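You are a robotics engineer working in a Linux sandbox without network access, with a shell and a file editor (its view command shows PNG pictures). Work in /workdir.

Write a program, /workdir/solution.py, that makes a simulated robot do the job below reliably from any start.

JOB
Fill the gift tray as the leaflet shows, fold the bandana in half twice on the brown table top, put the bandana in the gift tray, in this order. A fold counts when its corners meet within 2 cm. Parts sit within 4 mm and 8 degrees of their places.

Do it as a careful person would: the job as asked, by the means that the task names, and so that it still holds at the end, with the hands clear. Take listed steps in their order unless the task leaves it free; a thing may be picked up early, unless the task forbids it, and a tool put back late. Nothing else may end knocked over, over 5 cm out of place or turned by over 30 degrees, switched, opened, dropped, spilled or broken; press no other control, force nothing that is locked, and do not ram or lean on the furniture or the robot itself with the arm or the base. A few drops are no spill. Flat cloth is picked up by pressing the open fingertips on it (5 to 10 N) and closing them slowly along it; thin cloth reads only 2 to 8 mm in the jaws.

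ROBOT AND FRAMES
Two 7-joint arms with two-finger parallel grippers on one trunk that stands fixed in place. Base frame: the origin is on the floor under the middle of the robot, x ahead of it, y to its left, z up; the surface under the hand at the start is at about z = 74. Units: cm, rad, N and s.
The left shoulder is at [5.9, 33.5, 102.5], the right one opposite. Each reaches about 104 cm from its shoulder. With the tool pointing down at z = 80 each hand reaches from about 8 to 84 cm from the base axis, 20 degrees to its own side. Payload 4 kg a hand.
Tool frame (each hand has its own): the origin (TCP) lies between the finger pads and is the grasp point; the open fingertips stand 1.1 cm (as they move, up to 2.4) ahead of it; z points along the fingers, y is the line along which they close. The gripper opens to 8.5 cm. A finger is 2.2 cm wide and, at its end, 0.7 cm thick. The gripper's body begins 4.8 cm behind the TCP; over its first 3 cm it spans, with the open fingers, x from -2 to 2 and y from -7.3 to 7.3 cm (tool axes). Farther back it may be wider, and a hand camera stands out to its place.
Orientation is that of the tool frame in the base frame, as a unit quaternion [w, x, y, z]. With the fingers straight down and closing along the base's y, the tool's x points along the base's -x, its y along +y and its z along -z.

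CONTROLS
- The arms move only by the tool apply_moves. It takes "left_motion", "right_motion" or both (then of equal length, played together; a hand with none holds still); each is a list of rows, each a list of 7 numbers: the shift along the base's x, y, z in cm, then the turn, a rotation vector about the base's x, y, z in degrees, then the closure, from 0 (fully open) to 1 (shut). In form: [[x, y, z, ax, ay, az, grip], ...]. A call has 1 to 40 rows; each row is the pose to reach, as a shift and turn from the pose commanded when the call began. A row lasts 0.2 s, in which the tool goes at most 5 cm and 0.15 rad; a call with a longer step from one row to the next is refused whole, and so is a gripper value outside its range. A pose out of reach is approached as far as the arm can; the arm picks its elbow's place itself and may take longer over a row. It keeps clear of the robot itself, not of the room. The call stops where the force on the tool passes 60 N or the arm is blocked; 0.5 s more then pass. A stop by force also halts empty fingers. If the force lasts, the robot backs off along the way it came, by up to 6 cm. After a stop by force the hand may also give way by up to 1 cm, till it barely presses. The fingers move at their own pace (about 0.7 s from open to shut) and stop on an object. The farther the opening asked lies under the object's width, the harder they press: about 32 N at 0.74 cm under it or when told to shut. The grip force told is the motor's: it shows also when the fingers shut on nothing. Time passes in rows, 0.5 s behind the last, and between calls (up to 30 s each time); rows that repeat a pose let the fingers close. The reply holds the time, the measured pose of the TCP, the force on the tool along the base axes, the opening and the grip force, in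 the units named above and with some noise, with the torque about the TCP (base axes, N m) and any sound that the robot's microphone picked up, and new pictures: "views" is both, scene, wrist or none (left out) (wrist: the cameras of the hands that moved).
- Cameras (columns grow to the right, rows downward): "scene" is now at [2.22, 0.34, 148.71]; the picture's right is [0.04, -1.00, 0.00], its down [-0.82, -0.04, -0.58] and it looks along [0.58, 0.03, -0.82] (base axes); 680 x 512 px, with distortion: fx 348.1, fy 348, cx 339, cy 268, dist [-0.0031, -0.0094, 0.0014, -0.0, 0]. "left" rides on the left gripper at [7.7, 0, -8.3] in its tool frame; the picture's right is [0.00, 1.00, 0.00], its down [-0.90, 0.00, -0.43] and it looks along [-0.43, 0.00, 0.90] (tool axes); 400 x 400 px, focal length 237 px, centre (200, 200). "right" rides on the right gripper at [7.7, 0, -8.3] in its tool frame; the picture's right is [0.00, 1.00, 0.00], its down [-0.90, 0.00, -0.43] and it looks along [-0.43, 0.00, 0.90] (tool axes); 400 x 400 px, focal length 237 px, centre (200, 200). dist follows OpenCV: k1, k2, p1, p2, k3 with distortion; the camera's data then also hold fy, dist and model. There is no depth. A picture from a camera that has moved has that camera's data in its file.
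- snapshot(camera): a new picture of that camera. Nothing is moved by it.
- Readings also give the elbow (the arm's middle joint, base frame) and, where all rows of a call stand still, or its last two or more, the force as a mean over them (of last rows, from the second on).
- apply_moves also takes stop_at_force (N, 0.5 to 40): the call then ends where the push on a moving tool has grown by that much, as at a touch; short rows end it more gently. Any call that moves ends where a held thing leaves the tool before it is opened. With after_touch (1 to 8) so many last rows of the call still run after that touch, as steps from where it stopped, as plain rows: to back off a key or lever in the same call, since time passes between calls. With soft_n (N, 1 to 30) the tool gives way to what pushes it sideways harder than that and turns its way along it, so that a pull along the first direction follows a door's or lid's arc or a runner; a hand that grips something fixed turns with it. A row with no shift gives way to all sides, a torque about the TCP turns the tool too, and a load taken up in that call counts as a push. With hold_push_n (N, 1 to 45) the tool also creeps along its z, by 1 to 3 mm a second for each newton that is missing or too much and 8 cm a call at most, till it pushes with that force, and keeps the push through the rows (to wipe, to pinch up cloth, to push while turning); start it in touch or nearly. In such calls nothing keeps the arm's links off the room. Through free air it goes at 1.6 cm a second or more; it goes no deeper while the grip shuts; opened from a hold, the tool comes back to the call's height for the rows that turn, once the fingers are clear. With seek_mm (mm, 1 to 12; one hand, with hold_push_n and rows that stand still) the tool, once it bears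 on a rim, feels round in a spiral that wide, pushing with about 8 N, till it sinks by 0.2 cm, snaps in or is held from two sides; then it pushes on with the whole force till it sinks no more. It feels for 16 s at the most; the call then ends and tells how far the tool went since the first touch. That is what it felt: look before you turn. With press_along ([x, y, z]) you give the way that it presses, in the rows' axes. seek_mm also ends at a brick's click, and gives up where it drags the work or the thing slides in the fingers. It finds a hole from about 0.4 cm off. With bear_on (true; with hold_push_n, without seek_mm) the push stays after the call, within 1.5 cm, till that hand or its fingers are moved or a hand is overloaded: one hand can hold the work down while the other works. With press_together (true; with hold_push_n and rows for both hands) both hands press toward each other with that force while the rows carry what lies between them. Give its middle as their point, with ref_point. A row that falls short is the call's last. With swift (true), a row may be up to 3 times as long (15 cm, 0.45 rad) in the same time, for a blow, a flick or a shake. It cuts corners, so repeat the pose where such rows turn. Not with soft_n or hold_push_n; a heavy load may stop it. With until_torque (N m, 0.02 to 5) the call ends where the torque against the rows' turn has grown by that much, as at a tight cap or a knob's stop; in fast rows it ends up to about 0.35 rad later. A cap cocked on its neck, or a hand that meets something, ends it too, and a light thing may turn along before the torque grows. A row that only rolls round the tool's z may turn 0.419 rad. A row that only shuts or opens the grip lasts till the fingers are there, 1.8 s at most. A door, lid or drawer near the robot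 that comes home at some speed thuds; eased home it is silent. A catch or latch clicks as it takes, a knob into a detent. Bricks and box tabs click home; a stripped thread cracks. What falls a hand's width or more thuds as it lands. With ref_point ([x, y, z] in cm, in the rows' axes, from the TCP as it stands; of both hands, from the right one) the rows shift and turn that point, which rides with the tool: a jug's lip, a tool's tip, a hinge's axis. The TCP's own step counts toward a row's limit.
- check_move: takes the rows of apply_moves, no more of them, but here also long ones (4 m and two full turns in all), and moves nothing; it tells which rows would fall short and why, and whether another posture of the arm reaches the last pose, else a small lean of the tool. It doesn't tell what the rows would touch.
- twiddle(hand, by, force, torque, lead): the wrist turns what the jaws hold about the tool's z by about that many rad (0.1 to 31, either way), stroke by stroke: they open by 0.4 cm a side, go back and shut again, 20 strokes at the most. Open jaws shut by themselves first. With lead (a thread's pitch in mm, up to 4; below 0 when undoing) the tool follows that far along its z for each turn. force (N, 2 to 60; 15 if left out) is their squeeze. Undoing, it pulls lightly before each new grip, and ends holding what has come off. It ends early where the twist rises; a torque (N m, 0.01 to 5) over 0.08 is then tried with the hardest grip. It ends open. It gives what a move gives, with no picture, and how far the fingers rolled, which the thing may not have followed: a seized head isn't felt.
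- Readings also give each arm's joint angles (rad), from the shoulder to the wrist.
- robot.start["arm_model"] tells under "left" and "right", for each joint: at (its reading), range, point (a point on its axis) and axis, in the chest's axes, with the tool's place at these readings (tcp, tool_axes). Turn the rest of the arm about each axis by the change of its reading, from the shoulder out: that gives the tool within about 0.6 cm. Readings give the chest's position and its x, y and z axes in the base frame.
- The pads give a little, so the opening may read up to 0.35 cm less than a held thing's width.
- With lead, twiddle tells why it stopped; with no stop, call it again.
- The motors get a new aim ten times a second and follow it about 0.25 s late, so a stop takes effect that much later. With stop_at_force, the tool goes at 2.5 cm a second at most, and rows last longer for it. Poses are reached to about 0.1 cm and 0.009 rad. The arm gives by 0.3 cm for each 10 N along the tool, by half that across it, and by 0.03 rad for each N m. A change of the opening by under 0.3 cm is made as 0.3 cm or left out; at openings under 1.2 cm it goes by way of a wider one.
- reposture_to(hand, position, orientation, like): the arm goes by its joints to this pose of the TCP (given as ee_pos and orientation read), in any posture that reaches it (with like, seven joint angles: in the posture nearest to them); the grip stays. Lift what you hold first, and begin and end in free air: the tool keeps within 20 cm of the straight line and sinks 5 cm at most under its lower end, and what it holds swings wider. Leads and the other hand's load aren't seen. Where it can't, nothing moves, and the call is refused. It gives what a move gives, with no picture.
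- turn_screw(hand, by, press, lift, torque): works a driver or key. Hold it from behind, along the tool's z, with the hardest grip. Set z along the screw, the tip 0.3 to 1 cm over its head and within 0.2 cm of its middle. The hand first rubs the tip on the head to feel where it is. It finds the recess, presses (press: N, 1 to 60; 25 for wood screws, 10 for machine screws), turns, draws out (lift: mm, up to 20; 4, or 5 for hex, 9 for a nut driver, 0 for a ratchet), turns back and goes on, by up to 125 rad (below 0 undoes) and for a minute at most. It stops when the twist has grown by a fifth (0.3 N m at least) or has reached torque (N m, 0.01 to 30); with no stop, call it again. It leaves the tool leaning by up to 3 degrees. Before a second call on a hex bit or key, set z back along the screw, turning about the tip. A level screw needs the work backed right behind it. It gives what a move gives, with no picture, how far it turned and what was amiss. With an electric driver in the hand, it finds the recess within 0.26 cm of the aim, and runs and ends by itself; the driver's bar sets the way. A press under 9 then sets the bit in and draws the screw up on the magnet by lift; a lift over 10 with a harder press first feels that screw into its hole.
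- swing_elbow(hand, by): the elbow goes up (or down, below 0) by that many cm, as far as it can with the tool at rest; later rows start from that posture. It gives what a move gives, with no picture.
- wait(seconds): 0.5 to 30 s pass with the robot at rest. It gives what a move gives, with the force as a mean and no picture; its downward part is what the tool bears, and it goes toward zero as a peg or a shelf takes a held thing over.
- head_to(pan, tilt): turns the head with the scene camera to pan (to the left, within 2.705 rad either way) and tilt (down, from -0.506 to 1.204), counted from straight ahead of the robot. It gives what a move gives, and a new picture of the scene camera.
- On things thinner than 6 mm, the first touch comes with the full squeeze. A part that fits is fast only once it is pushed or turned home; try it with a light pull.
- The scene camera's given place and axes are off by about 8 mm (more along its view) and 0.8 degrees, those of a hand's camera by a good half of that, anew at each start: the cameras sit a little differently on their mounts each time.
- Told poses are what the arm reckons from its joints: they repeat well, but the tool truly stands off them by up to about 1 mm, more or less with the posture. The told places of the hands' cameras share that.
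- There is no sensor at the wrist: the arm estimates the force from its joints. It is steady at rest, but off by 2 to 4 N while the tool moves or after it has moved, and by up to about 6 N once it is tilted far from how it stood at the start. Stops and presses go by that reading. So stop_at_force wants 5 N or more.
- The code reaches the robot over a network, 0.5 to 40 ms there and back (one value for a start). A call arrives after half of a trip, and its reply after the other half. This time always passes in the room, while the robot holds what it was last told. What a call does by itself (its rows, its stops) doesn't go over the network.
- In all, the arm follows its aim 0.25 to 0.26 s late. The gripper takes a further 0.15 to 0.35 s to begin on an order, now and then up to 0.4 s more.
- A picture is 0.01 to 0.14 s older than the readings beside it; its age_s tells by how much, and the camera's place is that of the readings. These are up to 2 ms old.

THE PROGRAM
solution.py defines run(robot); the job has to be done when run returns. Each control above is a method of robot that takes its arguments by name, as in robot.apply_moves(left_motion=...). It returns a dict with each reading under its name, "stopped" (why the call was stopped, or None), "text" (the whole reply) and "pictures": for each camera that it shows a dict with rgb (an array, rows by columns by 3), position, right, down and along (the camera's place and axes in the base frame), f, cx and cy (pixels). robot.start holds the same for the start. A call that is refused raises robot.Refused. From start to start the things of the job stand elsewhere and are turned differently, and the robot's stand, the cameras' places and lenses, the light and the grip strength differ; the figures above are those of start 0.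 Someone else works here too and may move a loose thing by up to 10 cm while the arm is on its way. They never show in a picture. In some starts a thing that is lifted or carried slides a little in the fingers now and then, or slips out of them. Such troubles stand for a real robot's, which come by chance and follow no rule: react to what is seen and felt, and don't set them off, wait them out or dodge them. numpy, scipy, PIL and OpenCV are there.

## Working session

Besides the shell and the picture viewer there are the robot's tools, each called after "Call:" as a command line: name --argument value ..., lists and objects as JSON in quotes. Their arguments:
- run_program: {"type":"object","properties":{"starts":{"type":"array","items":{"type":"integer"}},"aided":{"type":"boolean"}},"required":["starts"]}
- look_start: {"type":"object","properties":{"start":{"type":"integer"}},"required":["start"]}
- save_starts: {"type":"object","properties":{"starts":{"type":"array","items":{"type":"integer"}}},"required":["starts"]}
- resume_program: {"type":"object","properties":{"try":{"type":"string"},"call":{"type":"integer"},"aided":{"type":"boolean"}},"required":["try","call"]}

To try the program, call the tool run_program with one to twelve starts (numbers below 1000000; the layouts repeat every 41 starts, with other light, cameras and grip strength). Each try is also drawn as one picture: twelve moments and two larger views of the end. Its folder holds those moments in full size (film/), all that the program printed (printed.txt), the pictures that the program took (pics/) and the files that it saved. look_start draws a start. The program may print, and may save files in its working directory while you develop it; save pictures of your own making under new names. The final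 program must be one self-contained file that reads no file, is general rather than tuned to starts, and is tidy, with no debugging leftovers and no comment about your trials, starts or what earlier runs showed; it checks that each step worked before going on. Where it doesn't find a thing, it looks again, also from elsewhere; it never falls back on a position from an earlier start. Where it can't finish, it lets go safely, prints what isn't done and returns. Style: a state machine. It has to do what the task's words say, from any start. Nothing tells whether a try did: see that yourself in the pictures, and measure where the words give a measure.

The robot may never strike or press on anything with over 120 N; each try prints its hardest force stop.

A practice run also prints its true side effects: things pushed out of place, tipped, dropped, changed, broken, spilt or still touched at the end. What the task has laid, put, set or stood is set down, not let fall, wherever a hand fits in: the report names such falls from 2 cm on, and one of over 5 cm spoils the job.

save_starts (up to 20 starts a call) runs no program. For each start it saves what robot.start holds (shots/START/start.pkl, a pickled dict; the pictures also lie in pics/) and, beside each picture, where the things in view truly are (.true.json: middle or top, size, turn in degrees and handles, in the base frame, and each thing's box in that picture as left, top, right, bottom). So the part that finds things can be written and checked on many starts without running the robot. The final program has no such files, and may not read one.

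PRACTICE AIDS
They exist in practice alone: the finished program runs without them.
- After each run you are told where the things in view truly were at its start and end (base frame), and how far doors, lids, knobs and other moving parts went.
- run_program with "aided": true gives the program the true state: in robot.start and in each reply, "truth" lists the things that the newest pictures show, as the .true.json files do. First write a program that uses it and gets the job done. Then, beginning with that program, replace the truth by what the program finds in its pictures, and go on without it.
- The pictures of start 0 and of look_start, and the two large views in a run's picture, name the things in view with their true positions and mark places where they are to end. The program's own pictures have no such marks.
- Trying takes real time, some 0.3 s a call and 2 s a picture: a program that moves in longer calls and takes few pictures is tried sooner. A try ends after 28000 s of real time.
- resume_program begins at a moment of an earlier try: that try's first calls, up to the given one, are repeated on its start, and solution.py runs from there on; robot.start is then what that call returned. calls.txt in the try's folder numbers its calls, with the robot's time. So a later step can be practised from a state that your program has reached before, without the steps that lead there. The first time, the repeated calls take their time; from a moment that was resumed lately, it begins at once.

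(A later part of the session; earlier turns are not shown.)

```bash
cd /workdir && ls && wc -l src/*.py dev/*.py && cat src/a_geom.py src/b_things.py
```

```text
__pycache__
dev
pics
runs
shots
solution.py
src
start0
tmp
  161 src/a_geom.py
   55 src/b_things.py
  314 src/c_vision.py
  184 src/d_motion.py
  219 src/e_scene.py
  203 src/f_parts.py
   33 dev/base0.py
   66 dev/base1.py
   79 dev/base2.py
   93 dev/cl1.py
   55 dev/colstat.py
   14 dev/e_parts.py
    4 dev/e_survey.py
    9 dev/ed.py
   23 dev/kin0.py
   72 dev/meas.py
   14 dev/mont.py
   23 dev/replay.py
    7 dev/truth.py
   19 dev/vz.py
   41 dev/wrap.py
 1688 total
import functools
import heapq
import itertools

import cv2
import numpy as np
from scipy import ndimage
from scipy.spatial.transform import Rotation

# ---------------------------------------------------------------- geometry

UP = np.array([0., 0., 1.])
norm = np.linalg.norm


def vec(*values):
    return np.array(values, float)


def unit(v):
    return np.asarray(v, float) / max(norm(v), 1e-9)


def at_height(p, z):
    return vec(p[0], p[1], z)


def level(v):
    return unit(at_height(v, 0))


def heading(v):
    return np.degrees(np.arctan2(v[1], v[0]))


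def towards(degrees):
    return vec(np.cos(np.radians(degrees)), np.sin(np.radians(degrees)), 0)


def turn(rotation_vector):
    """The rotation matrix of a rotation vector in degrees."""
    return cv2.Rodrigues(np.radians(np.asarray(rotation_vector, float)))[0]


def turn_of(matrix):
    return Rotation.from_matrix(matrix).as_rotvec(degrees=True)


def angle_between(a, b):
    return np.degrees(np.arccos(np.clip(unit(a) @ unit(b), -1, 1)))


def nearest_turn(angle, reference, period=360):
    return angle + period * round((reference - angle) / period)


class Frame:
    """A rigid placement: frame(points) maps points out of it, a @ b chains two."""

    def __init__(self, p=(0, 0, 0), R=np.eye(3)):
        self.p, self.R = np.array(p, float), np.array(R, float)

    def __call__(self, points):
        return np.asarray(points, float) @ self.R.T + self.p

    def __matmul__(self, other):
        return Frame(self(other.p), self.R @ other.R)

    @property
    def inv(self):
        return Frame(-self.R.T @ self.p, self.R.T)

    def shifted(self, by):
        return Frame(self.p + by, self.R)

    def turned(self, rotation_vector):
        """Turned about its own origin, by a vector in the outer axes."""
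        return Frame(self.p, turn(rotation_vector) @ self.R)


def frame(x=0., y=0., z=0., yaw=0.):
    return Frame((x, y, z), turn((0, 0, yaw)))


class Solid:
    """An upright box or cylinder in the frame of the thing that it belongs to."""

    def __init__(self, x, y, size, z0, z1, colour=None, bore=0.):
        self.round, self.bore = np.isscalar(size), bore
        sx, sy = (size, size) if self.round else size
        self.mid, self.half = vec(x, y, (z0 + z1) / 2), vec(sx, sy, z1 - z0) / 2
        self.colour = colour

    def distance(self, points):
        """How far the points lie outside; below zero inside."""
        q = np.abs(points - self.mid)
        if self.round:
            q = np.stack([np.hypot(q[..., 0], q[..., 1]), q[..., 2]], -1) - self.half[1:]
        else:
            q = q - self.half
        return norm(np.maximum(q, 0), axis=-1) + np.minimum(q.max(-1), 0)

    def hides(self, points, eye, grow=0.):
        """Whether the solid lies between each point and the eye."""
        o, d, half = points - self.mid, eye - points, self.half + grow
        d = np.where(np.abs(d) < 1e-9, 1e-9, d)
        a, b = (-half - o) / d, (half - o) / d
        enter, leave = np.minimum(a, b).max(1), np.maximum(a, b).min(1)
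        if self.round:
            dd, od = (d[:, :2] ** 2).sum(1), (o * d)[:, :2].sum(1)
            root = np.sqrt(np.maximum(od ** 2 - dd * ((o[:, :2] ** 2).sum(1) - half[0] ** 2), 0))
            enter, leave = np.maximum(enter, (-od - root) / dd), np.minimum(leave, (root - od) / dd)
        return np.minimum(leave, 1) > np.maximum(enter, 0)

    def grown(self, by):
        size = 2 * (self.half[0] if self.round else self.half[:2]) + 2 * by
        return Solid(*self.mid[:2], size, self.mid[2] - 1.1 * self.half[2], self.mid[2] + 1.1 * self.half[2], self.colour, self.bore - 2 * by)

    def skin(self, step):
        """Points on the surface, and the outward area vector that each stands for."""
        def spread(half):
            n = max(2, int(round(2 * half / step)))
            return ((np.arange(n) + .5) / n * 2 - 1) * half, 2 * half / n
        rows = []
        for axis in [2] if self.round else range(3):
            i, j = (axis + 1) % 3, (axis + 2) % 3
            (us, du), (vs, dv) = spread(self.half[i]), spread(self.half[j])
            for u, v, side in itertools.product(us, vs, (-1, 1)):
                if not self.round or self.bore / 2 <= np.hypot(u, v) < self.half[0]:
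                    rows.append(np.r_[np.roll([side * self.half[axis], u, v], axis), np.roll([side * du * dv, 0, 0], axis)])
        if self.round:
            (arcs, du), (zs, dv) = spread(np.pi * self.half[0]), spread(self.half[2])
            for arc, z in itertools.product(arcs, zs):
                out = towards(np.degrees(arc / self.half[0]))
                rows.append(np.r_[out * self.half[0] + z * UP, out * du * dv])
        return np.array(rows)[:, :3] + self.mid, np.array(rows)[:, 3:]


def line(a, b, step=.3):
    """An edge as rows of point and direction."""
    a, b = vec(*a), vec(*b)
    n = int(np.clip(norm(b - a) / step, 2, 24))
    margin = min(.25 / norm(b - a), .3)
    return np.c_[a + np.linspace(margin, 1 - margin, n)[:, None] * (b - a), np.tile(unit(b - a), (n, 1))]


def circle(x, y, z, diameter):
    a = np.linspace(0, 2 * np.pi, int(8 + 8 * diameter), endpoint=False)
    c, s = np.cos(a), np.sin(a)
    return np.c_[x + c * diameter / 2, y + s * diameter / 2, 0 * a + z, -s, c, 0 * a]


def rectangle(x, y, z, size):
    corners = [(x + i * size[0] / 2, y + j * size[1] / 2, z) for i, j in ((-1, -1), (1, -1), (1, 1), (-1, 1))]
    return np.vstack([line(corners[k - 1], corners[k]) for k in range(4)])


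def box_edges(size, z0, z1):
    posts = [line((i * size[0] / 2, j * size[1] / 2, z0), (i * size[0] / 2, j * size[1] / 2, z1))
             for i in (-1, 1) for j in (-1, 1)]
    return np.vstack([rectangle(0, 0, z0, size), rectangle(0, 0, z1, size)] + posts)


# ---------------------------------------------------------------- the things (cm)

TABLE = 74.
TRAY_SIZE, TRAY_HEIGHT, TRAY_WALL = (21.8, 28.4), 3., .4
SLOT_Y, INSERT_Y, BED_Y = 6.93, 10.86, -3.9       # the divider, the insert and the bandana in the tray
INSERT_TOP, POCKET_DEPTH, WELL_DEPTH = 3.8, 1.6, 1.6
POCKET_X = {'yellow': -8.2, 'green': -5.1, 'blue': -2., 'pink': 1.1}
WELL_X, PEG_X, PEG_TOP, RING_HEIGHT = 4.75, 8.39, 6.6, 1.5
CLOTH_SIDE = 33.


class Thing:
    """A rigid thing: its shape and its looks.

    solids are its body, looks the coloured shapes by which it is found, edges the lines by which it is
    measured, spins the turns about its upright axis that leave it as it was, and rests the ways it may lie."""

    def __init__(self, name, solids, edges, spins=(0,), looks=None, grain=.45, rests=(Frame(),)):
        self.name, self.solids, self.edges, self.spins = name, solids, np.vstack(edges), spins
        self.looks, self.grain, self.rests = looks or solids, grain, rests
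        self.radius = norm(solids[0].mid[:2]) + norm(solids[0].half[:2])
        self.points = np.vstack([solid.skin(.7)[0] for solid in solids] + [self.edges[::2, :3]])

    def distance(self, points, pose):
        local = pose.inv(points)
        return np.min([solid.distance(local) for solid in self.solids], 0)


def make_things():
    """Each thing stands on the origin of its own frame."""
    (width, length), any_spin = TRAY_SIZE, range(0, 360, 15)
    walls = [Solid(side * (width - TRAY_WALL) / 2, 0, (TRAY_WALL, length), 0, TRAY_HEIGHT) for side in (-1, 1)]
    walls += [Solid(0, side * (length - TRAY_WALL) / 2, (width, TRAY_WALL), 0, TRAY_HEIGHT) for side in (-1, 1)]
    ribs = [(i * 10.25, SLOT_Y + j * .85) for i in (-1, 1) for j in (-1, 1)]
    things = [
        Thing('tray', walls + [Solid(0, 0, TRAY_SIZE, 0, TRAY_WALL)] + [Solid(x, y, (.5, .4), 0, TRAY_HEIGHT) for x, y in ribs],
              [box_edges((21.86, 28.4), 0, TRAY_HEIGHT)],
              looks=[Solid(0, 0, TRAY_SIZE, 0, TRAY_HEIGHT, 'pale')], grain=2.),
        Thing('divider', [Solid(0, 0, (20.9, 1.2), 0, 3.6, 'gold')], [box_edges((20.9, 1.24), 0, 3.52)], (0, 180), grain=.8),
        Thing('insert', [Solid(0, 0, (20, 5.6), 0, INSERT_TOP, 'red'), Solid(PEG_X, 0, 1.5, INSERT_TOP, PEG_TOP, 'red')],
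              [box_edges((20, 5.56), 0, INSERT_TOP), circle(WELL_X, 0, INSERT_TOP, 3.3), circle(PEG_X, 0, PEG_TOP, 1.5)]
              + [rectangle(x, 0, INSERT_TOP, (2.48, 1.67)) for x in POCKET_X.values()]
              + [circle(x, -1.85, INSERT_TOP, 1.2) for x in POCKET_X.values()], grain=1.),
        Thing('pot', [Solid(0, 0, 3.2, 0, 3.3)], [circle(0, 0, 0, 3.15), circle(0, 0, 3.2, 3.22)], any_spin,
              looks=[Solid(0, 0, 3.2, 2.2, 3.2, 'pale')]),
        Thing('leaflet', [Solid(0, 0, (42, .4), 0, 29.7)], [line((-21, 0, 0), (21, 0, 0))])]
    for colour in POCKET_X:
        body, cap = Solid(0, 0, (2.4, 1.6), 0, 3.5, {'yellow': 'gold', 'pink': 'red'}.get(colour, colour)), Solid(0, 0, 1.3, 3.5, 5, 'gold')
        things.append(Thing(colour, [body, cap], [box_edges((2.37, 1.53), 0, 3.43), circle(0, 0, 4.93, 1.3)], (0, 180)))
    for name, looks in (('gold ring', Solid(0, 0, 2.6, .4, RING_HEIGHT, 'gold', 1.5)), ('silver ring', Solid(0, 0, 2.7, 1.4, 1.45, 'pale', 1.8))):
        things.append(Thing(name, [Solid(0, 0, 2.6, 0, RING_HEIGHT)], [circle(0, 0, 1.46, 2.61), circle(0, 0, 1.46, 1.93)],
                            any_spin, looks=[looks], grain=.3))
    return {thing.name: thing for thing in things}
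```

```bash
cd /workdir && cat src/c_vision.py
```

```text
# ---------------------------------------------------------------- seeing

def tip_reach(opening):
    """How far the fingertips stand ahead of the TCP."""
    return np.sqrt(32.66 - (opening / 2 - .55) ** 2) - 3.255


def finger_shades(opening):
    """Boxes in the tool frame that cover all that the fingers hide from the hand's camera."""
    tip = tip_reach(opening)
    return [Solid(0, side * (opening / 2 + middle), size, tip - far, tip - near) for side in (-1, 1)
            for middle, size, far, near in ((.6, (2.6, 1.6), 2, -.2), (1., (2.8, 2.4), 4, 1.2), (1.9, (3.6, 4.2), 7.5, 3))]


class Camera:
    """What is learnt about one camera: the error of its mount (cm, degrees), and how it shows the table's brown."""

    def __init__(self):
        self.mount, self.calibrated, self.brown = np.zeros(6), False, None


class View:
    """One picture, with the camera that took it, its hand's tool at that moment, and points along the arms in view."""

    def __init__(self, picture, camera, tool=None, opening=0., limbs=()):
        axes = np.array([picture['right'], picture['down'], picture['along']]).T
        self.told = Frame(picture['position'], Rotation.from_matrix(axes).as_matrix())
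        self.camera, self.tool, self.limbs = camera, tool, limbs
        self.shades = finger_shades(opening) if tool else []
        self.f, self.centre = vec(picture['f'], picture.get('fy', picture['f'])), vec(picture['cx'], picture['cy']) - .5
        rgb = np.asarray(picture['rgb'], np.float32)
        if picture.get('dist') is not None:
            lens = np.array([[self.f[0], 0, self.centre[0]], [0, self.f[1], self.centre[1]], [0, 0, 1]])
            rgb = cv2.undistort(rgb, lens, vec(*picture['dist']))
        self.rgb, self.size = cv2.GaussianBlur(rgb, (0, 0), .7), vec(*rgb.shape[1::-1])
        if camera.brown is None:
            camera.brown = self.table_colour()

    def colour(self):
        """A mask for each colour, told by red and blue against green and by brightness, all against the table's."""
        logs = np.log(self.rgb + 4) - self.camera.brown
        red, blue, light = logs[..., 0] - logs[..., 1], logs[..., 2] - logs[..., 1], logs.mean(2)
        brown = (np.abs(red) < .12) & (np.abs(blue + 1.7 * red) < .15)
        return {
            'brown': brown,
            'gold': (blue + 2 * red < -.21) & (blue < -.04) & (red > -.2) & (red < .3),
            'green': (red < -.2) & (blue < np.minimum(-.25 - red, .15)),
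            'teal': (red < -.62) & (blue > .22) & (blue < .52),
            'blue': (red < -.1) & (blue > .2 + .7 * np.minimum(-red, .3) + .25 * np.maximum(-.45 - red, 0)),
            'red': (red > .05) & (blue > .08) & (blue + red > .28),
            'pale': (red > -.45) & (red < -.13) & (blue > .02) & (blue < .43) & (light > -.1),
            'black': (light < -.6) & (red < -.1) & (blue > .05) & (blue < .4)}

    @property
    def eye(self):
        return self.told @ Frame(self.camera.mount[:3], turn(self.camera.mount[3:]))

    def logs_at(self, points):
        pixels = self.project(points)
        return np.log(self.sample(pixels[None, self.inside(pixels)])[0] + 4)

    def table_colour(self):
        """The commonest brown in the direction of the table top."""
        found = self.logs_at(np.array(list(itertools.product(range(35, 90), range(-65, 45), [TABLE])), float))
        tint, middle = found[:, [0, 2]] - found[:, [1]], vec(.33, -.38)
        for width in (.18, .13, .1, .1):
            chosen = norm(tint - middle, axis=1) < width
            middle = np.median(tint[chosen], 0)
        return np.median(found[chosen], 0)

    def take_colours_from(self, tray_pose):
        """The table's sheen shifts its colour in close views; the tray's matt floor is the steadier standard."""
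        floor = np.array(list(itertools.product(range(-6, 7), range(-8, 9), [TRAY_WALL])), float)
        self.camera.brown = np.median(self.logs_at(tray_pose(floor)), 0) - (.58, .815, 1.)

    def project(self, points):
        q = self.eye.inv(points)
        return q[..., :2] / np.maximum(q[..., 2:], .5) * self.f + self.centre

    def inside(self, pixels, margin=1):
        return ((pixels >= margin) & (pixels <= self.size - 1 - margin)).all(-1)

    def ground(self, pixels, z):
        """Where the rays of these pixels meet the level z."""
        eye = self.eye
        rays = np.c_[(pixels - self.centre) / self.f, np.ones(len(pixels))] @ eye.R.T
        return eye.p + rays * ((z - eye.p[2]) / np.minimum(rays[:, 2], -.05))[:, None]

    def sample(self, pixels, image=None):
        pixels = pixels.astype(np.float32)
        return cv2.remap(self.rgb if image is None else image, pixels[..., 0], pixels[..., 1], cv2.INTER_CUBIC,
                         borderMode=cv2.BORDER_REPLICATE)

    def sees(self, points, placed, own=None):
        """Which points are in the picture and hidden neither by the fingers nor by the placed things."""
        eye, seen = self.eye.p, self.inside(self.project(points), 4)
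        for thing, pose in placed.items():
            local, origin = pose.inv(points), pose.inv(eye)
            for solid in thing.solids:
                seen &= ~solid.hides(local, origin, -.09 if thing is own else .1)
        for solid in self.shades:
            seen &= ~solid.hides(self.tool.inv(points), self.tool.inv(eye))
        return seen

    def cover(self, placed):
        """A mask of the pixels that the arms, the fingers and the placed things take up."""
        mask = np.zeros(self.rgb.shape[:2], np.uint8)
        corners = np.array(list(itertools.product((-1, 1), repeat=3)))
        shapes = [(pose, solid, 3 if thing.name == 'leaflet' else .3) for thing, pose in placed.items() for solid in thing.solids]
        for pose, solid, margin in shapes + [(self.tool, solid, 0) for solid in self.shades]:
            points = pose(solid.mid + corners * (solid.half + margin))
            if self.eye.inv(points)[:, 2].max() > 1:
                cv2.fillConvexPoly(mask, cv2.convexHull(np.round(self.project(points)).astype(np.int32)), 1)
        for point in self.limbs:
            depth = self.eye.inv(point)[2]
            if depth > 12:
                cv2.circle(mask, np.round(self.project(point)).astype(int).tolist(), int(8 * self.f[0] / depth), 1, -1)
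        return mask > 0

    def cloth(self):
        """A mask of the bandana with its white pattern."""
        teal = cv2.morphologyEx(self.colour['teal'].astype(np.uint8), cv2.MORPH_OPEN, np.ones((2, 2), np.uint8))
        near = cv2.morphologyEx(teal, cv2.MORPH_CLOSE, np.ones((15, 15), np.uint8))
        return ndimage.binary_fill_holes(near)


class Finder:
    """Finds a thing by colour: a pose is good where its shape covers its colours and just outside they end."""

    def __init__(self, thing, views, others):
        self.thing, self.views, self.maps = thing, views, []
        colours = [solid.colour for solid in thing.looks]
        for view in views:
            unknown = view.cover(others) | view.colour['black'] | view.cloth()
            against = np.where(view.colour['brown'], -1, -.3)
            self.maps.append(np.array([np.pad(np.where(view.colour[c], 1, against) * ~unknown, 1) for c in colours]))
        self.skins = [self.skin(0), self.skin(.7 * thing.grain)]

    def skin(self, grow):
        skins = [solid.grown(grow).skin(self.thing.grain) for solid in self.thing.looks]
        parts = [(points, areas, np.full(len(points), index)) for index, (points, areas) in enumerate(skins)]
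        points, areas, colour = (np.concatenate(column) for column in zip(*parts))
        scatter = np.random.default_rng(0).uniform(-.4, .4, points.shape) * self.thing.grain
        return points + np.cross(scatter, areas / norm(areas, axis=1, keepdims=True)), areas, colour

    def rate(self, R, p):
        """For each pose its score, and the share of its visible area that shows its colours."""
        sums = np.zeros((2, 3, len(p)))
        for view, evidence in zip(self.views, self.maps):
            eye = view.eye
            spin, shift = (eye.R.T @ R).astype(np.float32), eye.inv(p).astype(np.float32)
            for k, (points, areas, colour) in enumerate(self.skins):
                q = spin @ points.T.astype(np.float32) + shift[:, :, None]
                depth = np.maximum(q[:, 2], 2)
                area = np.maximum(-((spin @ areas.T.astype(np.float32)) * q).sum(1), 0) / depth ** 3 * view.f[0] ** 2
                u, v = (np.clip(q[:, i] / depth * view.f[i] + view.centre[i] + 1.5, 0, view.size[i] + 1).astype(int) for i in (0, 1))
                found = evidence[colour, v, u]
                sums[k] += (area * found).sum(1), (area * (found > 0)).sum(1), (area * (found != 0)).sum(1)
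        (score, coloured, seen), (_, coloured_wide, seen_wide) = sums
        spill = np.clip((coloured_wide - coloured) / np.maximum(seen_wide - seen, .15 * seen + 1), 0, 1)
        return score + .3 * coloured - 1.2 * spill * coloured, coloured / (seen + 10)

    def spots(self, z, rng):
        """Places at the level z within the blobs of the thing's colour; those in a blob of about its size count most."""
        spots, chances = [], []
        for view, evidence in zip(self.views, self.maps):
            _, labels, blobs, centres = cv2.connectedComponentsWithStats((evidence[0, 1:-1, 1:-1] > 0).astype(np.uint8))
            v, u = np.nonzero(labels)
            inward = rng.uniform(size=(len(u), 1)) ** .3
            spots.append(view.ground(np.c_[u, v] * (1 - inward) + centres[labels[v, u]] * inward, z))
            area = blobs[labels[v, u], cv2.CC_STAT_AREA] * (norm(spots[-1] - view.eye.p, axis=1) / view.f[0]) ** 2
            ratio = area / (4 * self.thing.looks[0].half[0] * self.thing.looks[0].half[1])
            chances.append(np.minimum(3 * ratio, 1) / np.maximum(ratio / 3, 1) ** 2)
        return np.vstack(spots), np.concatenate(chances)

    def search(self, allowed, floor=lambda spots: TABLE, rests=None, rng=np.random.default_rng(0)):
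        """The best pose whose place passes the test allowed, with its score and share; None if nothing shows."""
        best = None
        for rest in rests or self.thing.rests[:1]:
            middle = rest(self.thing.looks[0].mid)
            spots, chances = self.spots(TABLE + middle[2], rng)
            chances = chances * allowed(spots)
            if not chances.any():
                continue
            count = int(np.clip(np.count_nonzero(chances), 400, 2500))
            tries = np.c_[spots[rng.choice(len(spots), count, p=chances / chances.sum()), :2], rng.uniform(0, 360, count)]
            tries[:, :2] -= (Rotation.from_euler('z', tries[:, 2:], degrees=True).apply(middle))[:, :2]
            for spread in (2., 1.4, 1., .7, .5, .3, .2, .12, .07):
                R = Rotation.from_euler('z', tries[:, 2:], degrees=True).as_matrix()
                p = np.c_[tries[:, :2], np.zeros(len(tries)) + floor(tries[:, :2])] + R @ rest.p
                score, share = self.rate(R @ rest.R, p)
                order = np.argsort(-np.where(allowed(p), score, -np.inf))[:int(4 + 25 * spread)]
                top = (score[order[0]], share[order[0]], Frame(p[order[0]], R[order[0]] @ rest.R))
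                scatter = spread * self.thing.grain * vec(1, 1, 50 / self.thing.radius)
                tries = np.vstack([tries[order], np.repeat(tries[order], 8, 0) + rng.normal(size=(8 * len(order), 3)) * scatter])
            if best is None or top[0] > best[0]:
                best = top
        return best


class Match:
    """The edges of a picture that lie nearest to the visible edges of a thing, within about sigma pixels."""

    def __init__(self, view, thing, placed, sigma):
        self.view, self.thing, pose = view, thing, placed[thing]
        edges = thing.edges[view.sees(pose(thing.edges[:, :3]), placed, thing)]
        self.points, self.count, self.agreeing = edges[:, :3], len(edges), 0
        if not len(edges):
            return
        pixels = view.project(pose(self.points))
        along = view.project(pose(self.points + .05 * edges[:, 3:])) - pixels
        self.normals = along[:, ::-1] * (1, -1) / np.maximum(norm(along, axis=1, keepdims=True), 1e-9)
        steps = np.arange(-3 * sigma - 1, 3 * sigma + 1.01, .5)
        profile = view.sample(pixels[:, None] + self.normals[:, None] * steps[:, None])
        slope, steps = norm(profile[:, 2:] - profile[:, :-2], axis=2), steps[1:-1]
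        peak = np.pad((slope[:, 1:-1] >= slope[:, 2:]) & (slope[:, 1:-1] >= slope[:, :-2]), ((0, 0), (1, 1)))
        k = np.clip((peak * np.minimum(slope, 30) * np.exp(-.5 * (steps / sigma) ** 2)).argmax(1), 1, len(steps) - 2)
        rows = np.arange(len(k))
        before, top, after = slope[rows, k - 1], slope[rows, k], slope[rows, k + 1]
        offset = steps[k] + .25 * (before - after) / np.minimum(before - 2 * top + after, -1e-6) * peak[rows, k]
        self.pixels = pixels + self.normals * offset[:, None]
        self.weights = np.clip((top - 3) / 12, 0, 1) * peak[rows, k]
        self.agreeing = int(((self.weights > .2) & (np.abs(offset) < 1.3)).sum())

    def linear(self, pose):
        """The misses in pixels, and how they change with the thing's pose and with the camera's mount."""
        eye, points = self.view.eye, pose(self.points)
        q = eye.inv(points)
        across = self.normals * self.view.f / q[:, 2:]
        a = np.c_[across, -(across * q[:, :2]).sum(1) / q[:, 2]]
        world = a @ eye.R.T
        miss = ((self.view.project(points) - self.pixels) * self.normals).sum(1)
        return miss, np.c_[world, np.radians(np.cross(points - pose.p, world))], -np.c_[a, np.radians(np.cross(q, a))]


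def freedom(shifts, turns, axes=np.eye(3)):
    """How far a pose may be off along and about the given axes (cm, degrees), as the weights of a prior."""
    return np.kron(np.eye(2), axes) @ np.diag(1 / np.r_[shifts, turns] ** 2) @ np.kron(np.eye(2), axes.T)


ON_THE_TABLE = freedom((3, 3, .02), (.02, .02, 30))


def solve(matches, placed, priors, sigma, camera=None):
    """Moves the things in priors (thing: expected pose and freedom), and the camera's mount, onto the matches."""
    slot = {thing: np.arange(6) + 6 * k + 6 for k, thing in enumerate(priors)}
    for _ in range(3):
        H, g = np.zeros((6 + 6 * len(slot),) * 2), np.zeros(6 + 6 * len(slot))
        H[:6, :6] = np.eye(6) * (3 if camera else 1e12)
        g[:6] = 3 * camera.mount if camera else 0
        for thing, (expected, weight) in priors.items():
            H[np.ix_(slot[thing], slot[thing])] = weight
            g[slot[thing]] = weight @ np.r_[placed[thing].p - expected.p, turn_of(placed[thing].R @ expected.R.T)]
        for match in matches:
            if match.count:
                miss, by_pose, by_mount = match.linear(placed[match.thing])
                J, index = np.c_[by_mount, by_pose], np.r_[:6, slot[match.thing]]
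                weight = match.weights / (1 + (miss / (.6 * sigma)) ** 2) ** 2
                H[np.ix_(index, index)] += J.T @ (weight[:, None] * J)
                g[index] += J.T @ (weight * miss)
        step = -np.linalg.solve(H, g)
        for thing, index in slot.items():
            placed[thing] = placed[thing].shifted(step[index[:3]]).turned(step[index[3:]])
        if camera:
            camera.mount = camera.mount + step[:6]


def fit(views, placed, priors, camera=None, sigmas=(4, 3, 2, 1.4, 1)):
    """Fits the things in priors to the pictures' edges. Tells for each how many edge points agree, and their share."""
    for sigma in sigmas:
        matches = [Match(view, thing, placed, sigma) for view in views for thing in priors]
        solve(matches, placed, priors, sigma, camera)
    result = {}
    for thing in priors:
        agreeing, count = np.sum([(m.agreeing, m.count) for m in matches if m.thing is thing], 0)
        result[thing] = agreeing, agreeing / max(count, 1)
    return result


def find_leaflet(view, others):
    """The leaflet's pose by its foot: a pale line as long as itself, with bare table before it and beside it."""
    x, y = np.meshgrid(np.arange(30, 130, .5), np.arange(-100, 60, .5), indexing='ij')
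    pixels, known = view.project(np.stack([x, y, 0 * x + TABLE], -1)), ~view.cover(others) & ~view.cloth()
    contrast = view.sample(pixels, (known * (view.colour['pale'] * 1. - view.colour['brown'])).astype(np.float32)) * view.inside(pixels)
    offsets, best = np.stack(np.meshgrid(*[np.arange(-30, 30.1, .5)] * 2, 0, indexing='ij'), -1)[:, :, 0], (.55, None)
    for yaw in range(-130, -49, 2):
        along, behind, _ = np.moveaxis(frame(yaw=yaw).inv(offsets), -1, 0)
        face, front = (np.abs(along) < 20.5) & (behind > 0) & (behind < 1.5), (np.abs(along) < 21) & (behind < 0) & (behind > -1.5)
        beside = (np.abs(along) > 22) & (np.abs(along) < 27) & (behind > 0) & (behind < 1.5)
        score = cv2.filter2D(contrast, -1, .4 * face / face.sum() - .3 * front / front.sum() - .3 * beside / beside.sum())
        k = np.unravel_index(score.argmax(), score.shape)
        if score[k] > best[0]:
            best = score[k], frame(x[k], y[k], TABLE, yaw) @ Frame(R=turn((-27, 0, 0)))
    print('  leaflet', best[0], best[1] and (best[1].p, heading(best[1].R[:, 0])))  #D
    return best[1]


def rib_signs(views, placed, tray):
    """How much more the tray's walls show ribs where its pose expects them than at the other end."""
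    signs = []
    for end in (1, -1):
        total = 1e-6
        for view, side in itertools.product(views, (-1, 1)):
            grid = np.stack(np.meshgrid(side * np.linspace(10.1, 10.4, 4), end * (SLOT_Y + np.arange(-2, 2.01, .1)), (2.4, 2.95),
                                        indexing='ij'), -1)
            points = placed[tray](grid.transpose(0, 2, 1, 3).reshape(8, -1, 3))
            if view.sees(points[-1], {t: pose for t, pose in placed.items() if t is not tray}).all():
                light = np.log(view.sample(view.project(points)).mean(2) + 4).reshape(4, 2, -1).mean(0)
                total += np.abs(light - ndimage.gaussian_filter1d(light, 6, mode='nearest'))[:, 6:-6].mean()
        signs.append(total)
    return signs[0] / signs[1]
```

```bash
cd /workdir && cat src/d_motion.py src/e_scene.py
```

```text
# ---------------------------------------------------------------- moving

HANDS, WIDE_OPEN = ('left', 'right'), 8.5
FINGERS_DOWN = np.diag([-1., 1., -1.])
WRIST_TO_TCP, ARM_SPAN = 30.95, (28., 71.5)        # the span from shoulder to wrist in which the arm works well


class Trouble(Exception):
    """A step that did not work."""


class Stance:
    """A tool pose as its TCP, its yaw (counted on past a full turn) and the lean of the fingers, with the opening."""

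    def __init__(self, p, yaw, lean=(0, 0), opening=WIDE_OPEN):
        self.p, self.yaw, self.lean, self.opening = vec(*p), float(yaw), vec(*lean[:2]), opening

    @classmethod
    def of(cls, tool, near_yaw, opening):
        fingers = tool.R[:, 2]
        lean = level(fingers) * angle_between(fingers, -UP)
        upright = turn(np.cross(lean, UP)).T @ tool.R @ FINGERS_DOWN
        return cls(tool.p, nearest_turn(heading(upright[:, 0]), near_yaw), lean, opening)

    @classmethod
    def by_tips(cls, tips, yaw, lean, opening):
        stance = cls(tips, yaw, lean, opening)
        return stance.but(by=-stance.tool.R[:, 2] * tip_reach(opening))

    @property
    def tool(self):
        return Frame(self.p, turn((self.lean[1], -self.lean[0], 0)) @ turn((0, 0, self.yaw)) @ FINGERS_DOWN)

    def but(self, by=(0, 0, 0), z=None, opening=None):
        p = self.p + by
        return Stance(p if z is None else at_height(p, z), self.yaw, self.lean, self.opening if opening is None else opening)

    def mix(self, other, t):
        return Stance(self.p + (other.p - self.p) * t, self.yaw + (other.yaw - self.yaw) * t,
                      self.lean + (other.lean - self.lean) * t, self.opening + (other.opening - self.opening) * t)

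    def steps_to(self, other, step):
        turning = np.hypot(other.yaw - self.yaw, 1.3 * norm(other.lean - self.lean))
        return max(1, int(np.ceil(max(norm(other.p - self.p) / step, turning / min(8, 3 + 4 * step)) - 1e-6)))


class Arm:
    """The kinematics of one arm, to try a way in thought before going it."""

    def __init__(self, start, hand):
        model, chest = start['arm_model'][hand], Frame(start['chest position'], np.array(start['chest axes']).T)
        self.zero, self.range = vec(*model['at']), np.array(model['range'])
        self.pivots, self.axes = chest(model['point']), [unit(chest.R @ axis) for axis in model['axis']]
        self.tool = chest @ Frame(model['tcp'], Rotation.from_matrix(np.array(model['tool_axes']).T).as_matrix())
        self.shoulder = vec(5.9, 33.5 if hand == 'left' else -33.5, 102.5)

    def bearing(self, p):
        return heading(p - self.shoulder)

    def span(self, tool):
        return norm(tool.p - WRIST_TO_TCP * tool.R[:, 2] - self.shoulder)

    def stance(self, tool, opening):
        """The stance of this tool pose that keeps the last joint nearest to its middle."""
        return Stance.of(tool, self.bearing(tool.p) + 180, opening)

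    def forward(self, q):
        R, shift, pivots, axes = np.eye(3), np.zeros(3), [], []
        for pivot, axis, angle in zip(self.pivots, self.axes, q - self.zero):
            pivots.append(R @ pivot + shift)
            axes.append(R @ axis)
            R = R @ cv2.Rodrigues(axis * angle)[0]
            shift = pivots[-1] - R @ pivot
        p = R @ self.tool.p + shift
        return p, R @ self.tool.R, np.vstack([np.cross(axes, p - np.array(pivots)).T, 30 * np.array(axes).T])

    def follow(self, q, stances):
        """The joint angles at the end of a way through these stances; None where the arm can't go it."""
        q = vec(*q)
        slack = np.minimum(np.minimum(q - self.range[:, 0], self.range[:, 1] - q) - .03, .08)
        for a, b in zip(stances, stances[1:]):
            n = int(np.ceil(a.steps_to(b, 5) / 2))
            for goal in (a.mix(b, (k + 1) / n).tool for k in range(n)):
                for _ in range(10):
                    p, R, J = self.forward(q)
                    miss = np.r_[goal.p - p, 30 * cv2.Rodrigues(goal.R @ R.T)[0].ravel()]
                    if norm(miss) < .15:
                        break
                    q += J.T @ np.linalg.solve(J @ J.T + .5 * np.eye(6), miss * min(1, 6 / norm(miss)))
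                else:
                    return None
                if (q < self.range[:, 0] + slack).any() or (q > self.range[:, 1] - slack).any():
                    return None
        return q


class Body:
    """The robot: its arms, its cameras and its latest readings."""

    def __init__(self, robot):
        self.robot, self.reading = robot, robot.start
        self.arms = {hand: Arm(robot.start, hand) for hand in HANDS}
        self.cameras = {name: Camera() for name in HANDS + ('scene',)}
        self.asked = {hand: WIDE_OPEN for hand in HANDS}

    def joints(self, hand):
        return self.reading[hand + '_joint angles']

    def width(self, hand):
        return self.reading[hand + '_gripper_width']

    def tool(self, hand):
        w, x, y, z = self.reading[hand + '_orientation']
        return Frame(self.reading[hand + '_ee_pos'], Rotation.from_quat([x, y, z, w]).as_matrix())

    def stance(self, hand):
        tool, roll = self.tool(hand), np.degrees(self.joints(hand)[6]) * (1 if hand == 'right' else -1)
        return Stance.of(tool, self.arms[hand].bearing(tool.p) + 180 + roll, self.asked[hand])

    def can_go(self, hand, way):
        return self.arms[hand].follow(self.joints(hand), [self.stance(hand)] + way) is not None

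    def view(self, name):
        self.reading = {**self.reading, **self.robot.snapshot(camera=name)}
        picture, camera = self.reading['pictures'][name], self.cameras[name]
        if name in HANDS:
            return View(picture, camera, self.tool(name), self.width(name))
        return View(picture, camera, limbs=np.vstack([self.limbs(hand) for hand in HANDS]))

    def limbs(self, hand):
        """Points along an arm, from the trunk to the hand."""
        shoulder, tool = self.arms[hand].shoulder, self.tool(hand)
        joints = [shoulder * (0, .3, 1), shoulder, self.reading[hand + '_elbow'], tool((0, 0, -WRIST_TO_TCP)), tool((0, 0, -5))]
        return np.vstack([np.linspace(a, b, 12) for a, b in zip(joints, joints[1:])])

    def go(self, ways, step=4.5, rest=0, **options):
        """Takes each hand through its list of stances, all in step. Tells why the move was stopped, or None."""
        rows, last = {hand: [] for hand in ways}, {hand: self.stance(hand) for hand in ways}
        for goals in zip(*ways.values()):
            n = max(last[hand].steps_to(goal, step) for hand, goal in zip(ways, goals))
            for hand, goal in zip(ways, goals):
                rows[hand] += [last[hand].mix(goal, (k + 1) / n) for k in range(n)]
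                last[hand] = goal
        rows = {hand: rows[hand] + [last[hand]] * rest for hand in ways}
        while any(rows.values()):
            now = {hand: self.stance(hand) for hand in ways}
            n = min(sum(1 for _ in itertools.takewhile(lambda s: abs(s.yaw - now[hand].yaw) < 160, rows[hand][:40])) for hand in ways)
            stopped = self.send({hand: rows[hand][:n] for hand in ways}, options)
            if stopped:
                return stopped
            if not options and any(norm(self.tool(hand).p - rows[hand][n - 1].p) > 1.5 for hand in ways):
                return 'the arm fell short'
            rows = {hand: rows[hand][n:] for hand in ways}
        return None

    def send(self, rows, options):
        motions = {}
        for hand, stances in rows.items():
            tool = self.tool(hand)
            motions[hand + '_motion'] = [[*(s.p - tool.p).tolist(), *turn_of(s.tool.R @ tool.R.T).tolist(),
                                          float(np.clip(1 - s.opening / WIDE_OPEN, 0, 1))] for s in stances]
            self.asked[hand] = stances[-1].opening
        self.reading = self.robot.apply_moves(**motions, **options)
        return self.reading['stopped']

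    def move(self, hand, *way, **settings):
        """A move through free air, which has to arrive."""
        stopped = self.go({hand: way}, **settings)
        if stopped:
            raise Trouble(f'the {hand} hand was stopped: {stopped}')

    def home_in(self, hand, goal):
        """Brings the tool onto a stance more exactly than one move does."""
        for _ in range(3):
            self.move(hand, goal, step=1.5, rest=1)
            tool = self.tool(hand)
            print('  home', tool.p - goal.p, turn_of(tool.R @ goal.tool.R.T))  #D
            if norm((tool.p - goal.p)[:2]) < .025 and norm(turn_of(tool.R @ goal.tool.R.T)) < .25:
                return

    def grip(self, hand, opening):
        return self.go({hand: [self.stance(hand).but(opening=opening)]})


# ---------------------------------------------------------------- knowing where things are

CRUISE = 89.                                        # the TCP's height on its way over the table
PARTS = ('divider', 'insert', 'yellow', 'green', 'blue', 'pink', 'pot', 'gold ring', 'silver ring')


def hand_points(opening):
    """Points on the fingers, and on the rest of the hand with its camera, in the tool frame."""
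    fingers = []
    for back in (0, .6, 1.3, 2, 2.8, 3.6, 4.4, 5.2, 6, 7):
        thick, half = np.interp(back, (0, 3.6, 4.6, 6), (.75, 1.45, 2.6, 3.1)), np.interp(back, (3.2, 4.2), (1.1, 1.9))
        fingers += [(x * half, side * (opening / 2 + y * thick), tip_reach(opening) - back)
                    for x in (-1, 0, 1) for y in (0, .5, 1) for side in (-1, 1)]
    palm = list(itertools.product((-2, 0, 2), (-2, 0, 2), (-4.8,))) + list(itertools.product((-4, 0, 4), (-6.5, -3, 0, 3, 6.5), (-8,)))
    camera = list(itertools.product((5.8, 7.7, 9.7), (-1.8, 0, 1.8), (-7.5, -11)))
    wrist = [(7.5 * x, 5 * y, z) for x, y, _ in map(towards, range(0, 360, 30)) for z in (-13, -18, -24)]
    return np.array(fingers), np.array(palm + camera + wrist, float)


def in_reach_of_view(spots):
    return (np.abs(spots[:, 0] - 70) < 45) & (np.abs(spots[:, 1] + 8) < 78)


class Scene:
    """Where the things are, and the looks and ways by which the hands find them."""

    def __init__(self, body):
        self.body, self.things = body, make_things()
        self.placed, self.hosts = {}, {}            # each thing's pose, and for a seated part what it sits in
        self.tray, self.insert, self.leaflet = (self.things[name] for name in ('tray', 'insert', 'leaflet'))

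    def others(self, *things):
        return {thing: pose for thing, pose in self.placed.items() if thing not in things}

    def put(self, thing, pose):
        """Notes a thing's new pose; what sits in it goes along."""
        if thing in self.placed:
            change = pose @ self.placed[thing].inv
            for rider in [rider for rider, host in self.hosts.items() if host is thing]:
                self.put(rider, change @ self.placed[rider])
        self.placed[thing] = pose

    def riders(self, thing):
        direct = [rider for rider, host in self.hosts.items() if host is thing]
        return direct + [further for rider in direct for further in self.riders(rider)]

    def clearance(self, points, *ignored):
        """The least distance from the points to any thing but the ignored ones, up to 3 cm."""
        least, middle = 3., points.mean(0)
        extent = norm((points - middle)[:, :2], axis=1).max()
        for thing, pose in self.others(*ignored).items():
            if thing is self.leaflet or norm((pose.p - middle)[:2]) < extent + thing.radius + 5:
                least = min(least, thing.distance(points, pose).min())
        return least

    def floor(self, spots):
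        """The height of what a thing would rest on at these places: the tray's floor or the table."""
        if self.tray not in self.placed:
            return TABLE
        local = self.placed[self.tray].inv(np.c_[spots[:, :2], np.zeros(len(spots))])
        return TABLE + TRAY_WALL * (np.abs(local[:, :2]) < np.divide(TRAY_SIZE, 2)).all(1)

    # ---- ways

    def off_the_leaflet(self, stance):
        """The stance, drawn back from the leaflet far enough for the hand to turn there."""
        if self.leaflet not in self.placed:
            return stance
        pose = self.placed[self.leaflet]
        offset, back = stance.p - pose.p, level(pose.R[:, 2])
        near = offset @ back + 13 - .45 * (stance.p[2] - 8 - TABLE)
        return stance.but(by=-back * near) if near > 0 and abs(offset @ pose.R[:, 0]) < 36 else stance

    def way(self, start, goal, cruise=CRUISE):
        """Up, across and down from one stance to another."""
        low, high = (stance.but(z=max(stance.p[2], cruise)) for stance in (start, goal))
        way = [low, self.off_the_leaflet(low), self.off_the_leaflet(high).but(opening=goal.opening), high, goal]
        return [b for a, b in zip([start] + way, way) if norm(a.p - b.p) + abs(a.yaw - b.yaw) > .05] or [goal]

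    def travel(self, hand, goal, cruise=CRUISE, rest=1):
        self.body.move(hand, *self.way(self.body.stance(hand), goal, cruise), rest=rest)

    def park(self, *hands):
        """Takes hands out to their sides, clear of the things and of the head's view."""
        for hand in hands:
            p = vec(26, 68 if hand == 'left' else -68, 100)
            self.travel(hand, Stance(p, self.body.arms[hand].bearing(p) + 180, opening=self.body.asked[hand]), 96, rest=0)

    def look(self, point, height, yaw=None, hand='right'):
        """A picture from over a point, with the wrist turned as near to yaw (from the arm's bearing) as it can be."""
        arm, now = self.body.arms[hand], self.body.stance(hand)
        bearing, outward = arm.bearing(point), level(point - arm.shoulder)
        yaw = np.clip(now.yaw - bearing, 50, 310) if yaw is None else yaw
        for lean, spin in sorted(itertools.product((0, 10, 20, 30, 40, 50, -15), (0, 30, -30, 70, -70, 120, -120)),
                                 key=lambda choice: 2.5 * abs(choice[0]) + abs(choice[1])):
            stance = Stance(point, bearing + yaw + spin, outward * lean, now.opening)
            stance = stance.but(by=-stance.tool.R[:, 2] * height)
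            if (ARM_SPAN[0] < arm.span(stance.tool) < ARM_SPAN[1]
                    and self.clearance(stance.tool(np.vstack(hand_points(now.opening)))) > 2
                    and self.body.can_go(hand, self.way(now, stance))):
                self.travel(hand, stance)
                return self.body.view(hand)
        raise Trouble('there is no place to look from')

    # ---- finding

    def settle(self, views, thing, pose, sigmas=(4, 3, 2, 1.4, 1)):
        """A resting thing's pose refined on the edges in the pictures, how many of them agree, and their share."""
        placed = {**self.placed, thing: pose}
        agreeing, share = fit(views, placed, {thing: (pose, ON_THE_TABLE)}, sigmas=sigmas)[thing]
        return placed[thing], agreeing, share

    def find(self, thing, views, near=None, within=14., lying=False):
        """Searches the pictures for a thing, and keeps its pose if it shows well enough."""
        finder, refuted = Finder(thing, views, self.others(thing)), []

        def allowed(spots):
            chosen = in_reach_of_view(spots) if near is None else norm((spots - near)[:, :2], axis=1) < within
            return np.all([chosen] + [norm((spots - spot)[:, :2], axis=1) > thing.radius for spot in refuted], 0)

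        for _ in range(3):
            found = finder.search(allowed, self.floor if thing is not self.tray else lambda spots: TABLE, thing.rests if lying else None)
            if found is None:
                break
            _, coloured, pose = found
            flips = [pose, pose.turned((0, 0, 180))] if thing is self.insert else [pose]
            pose, agreeing, share = max((self.settle(views, thing, p) for p in flips), key=lambda result: result[1])
            print('  found', thing.name, round(found[0]), round(found[1], 2), agreeing, round(share, 2), pose.p, round(heading(pose.R[:, 0]), 1))  #D
            if coloured > .35 and share > (.78 if views[0].camera.calibrated and thing is not self.tray else .5) and agreeing >= 12:
                self.put(thing, pose)
                return True
            refuted.append(pose.p)
        return False

    def confirm(self, thing, view):
        """Whether the picture shows a thing where it is thought to be; if so, its pose is refined."""
        pose, agreeing, share = self.settle([view], thing, self.placed[thing])
        print('  confirm', thing.name, agreeing, round(share, 2), pose.p - self.placed[thing].p)  #D
        if agreeing < 15 or share < (.55 if thing is self.tray else .68):
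            return False
        self.put(thing, pose)
        return True

    def update(self, view):
        """Checks the loose parts that lie in plain view; one that has been moved is sought, or else forgotten."""
        for thing in [self.things[name] for name in PARTS]:
            if thing in self.placed and thing not in self.hosts:
                points = self.placed[thing](thing.points)
                if norm(points.mean(0) - view.eye.p) < 32 and view.sees(points, self.others(thing)).mean() > .7:
                    if not self.confirm(thing, view) and not self.find(thing, [view], self.placed[thing].p):
                        print('! lost', thing.name)  #D
                        del self.placed[thing]

    def locate(self, thing, near=None):
        """Looks for a thing from place after place: first where it was, then all over the table."""
        middle = (self.placed[self.leaflet].p + self.home) / 2
        places = [] if near is None else [(near, 17, None), (near, 24, 130)]
        places += [(middle + (dx, dy, 0), 26, yaw) for dx, dy, yaw in ((-16, 0, 100), (6, 8, 260), (-16, -22, 230), (-14, 22, 120))]
        views = []
        for point, height, yaw in places:
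            views.append(self.look(at_height(point, TABLE), height, yaw))
            if self.find(thing, views[-2:]):
                return
        raise Trouble(f'the {thing.name} is nowhere to be seen')

    def overview(self):
        """Finds the large things from the head, with both hands out of the way."""
        self.park(*HANDS)
        large = [self.things[name] for name in ('insert', 'divider', 'tray')]
        for pan, tilt in ((-.1, .95), (-.45, .85), (.25, 1.05)):
            self.body.robot.head_to(pan=pan, tilt=tilt)
            view = self.body.view('scene')
            if all([thing in self.placed or self.find(thing, [view]) for thing in large]):
                leaflet = find_leaflet(view, self.placed)
                if leaflet:
                    self.placed[self.leaflet] = leaflet
                    return view
        raise Trouble('not found: ' + ', '.join(thing.name for thing in large + [self.leaflet] if thing not in self.placed))

    def calibrate(self, views, things):
        """Finds the error of a camera's mount from its pictures of large things."""
        camera, matches = views[0].camera, []
        for view in views:
            kept = dict(self.placed)
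            for thing in things:
                if view.sees(kept[thing](thing.points), {}).mean() > .75 and self.find(thing, [view], kept[thing].p, 4):
                    if self.placed[thing].R[:, 0] @ kept[thing].R[:, 0] < 0 and thing is not self.insert:
                        self.placed[thing] = self.placed[thing].turned((0, 0, 180))
                    matches.append(Match(view, thing, self.placed, 1))
        priors = {thing: (self.placed[thing], ON_THE_TABLE) for thing in things}
        for sigma in (40, 10, 3):
            solve(matches, self.placed, priors, sigma, camera)
        camera.calibrated = True
        return fit(views, self.placed, priors, camera, (3, 2, 1.4, 1, 1))

    def survey(self):
        """Finds all things to a fraction of a millimetre, and the error of the right hand's camera with them."""
        overview = self.overview()
        middle, tray = self.placed[self.insert].p, self.placed[self.tray].p
        self.home = middle
        views = [self.look(tray, 27, 170), self.look(middle + (-3, -3, 0), 28, 80), self.look(middle, 14, 110),
                 self.look(middle, 14, 250), self.look(middle + (-3, 8, 0), 28, 280)]
        views[0].take_colours_from(self.placed[self.tray])
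        result = self.calibrate(views, [self.insert, self.tray, self.things['divider']])
        print('mount', views[0].camera.mount, [(t.name, r) for t, r in result.items()])  #D
        if min(share for _, share in result.values()) < .5:
            raise Trouble('the pictures do not agree with one another')
        ribs = rib_signs(views, self.placed, self.tray)
        print('ribs', ribs)  #D
        if ribs < 1:
            self.placed[self.tray] = self.placed[self.tray].turned((0, 0, 180))
        for name in ('green', 'blue', 'pink', 'yellow', 'pot', 'gold ring', 'silver ring'):
            self.find(self.things[name], views)
        known = [thing for thing in self.placed if thing is not self.leaflet]
        fit(views, self.placed, {thing: (self.placed[thing], ON_THE_TABLE) for thing in known}, views[0].camera, (2, 1.4, 1))
        print('mount', views[0].camera.mount)  #D
        return overview, views
```

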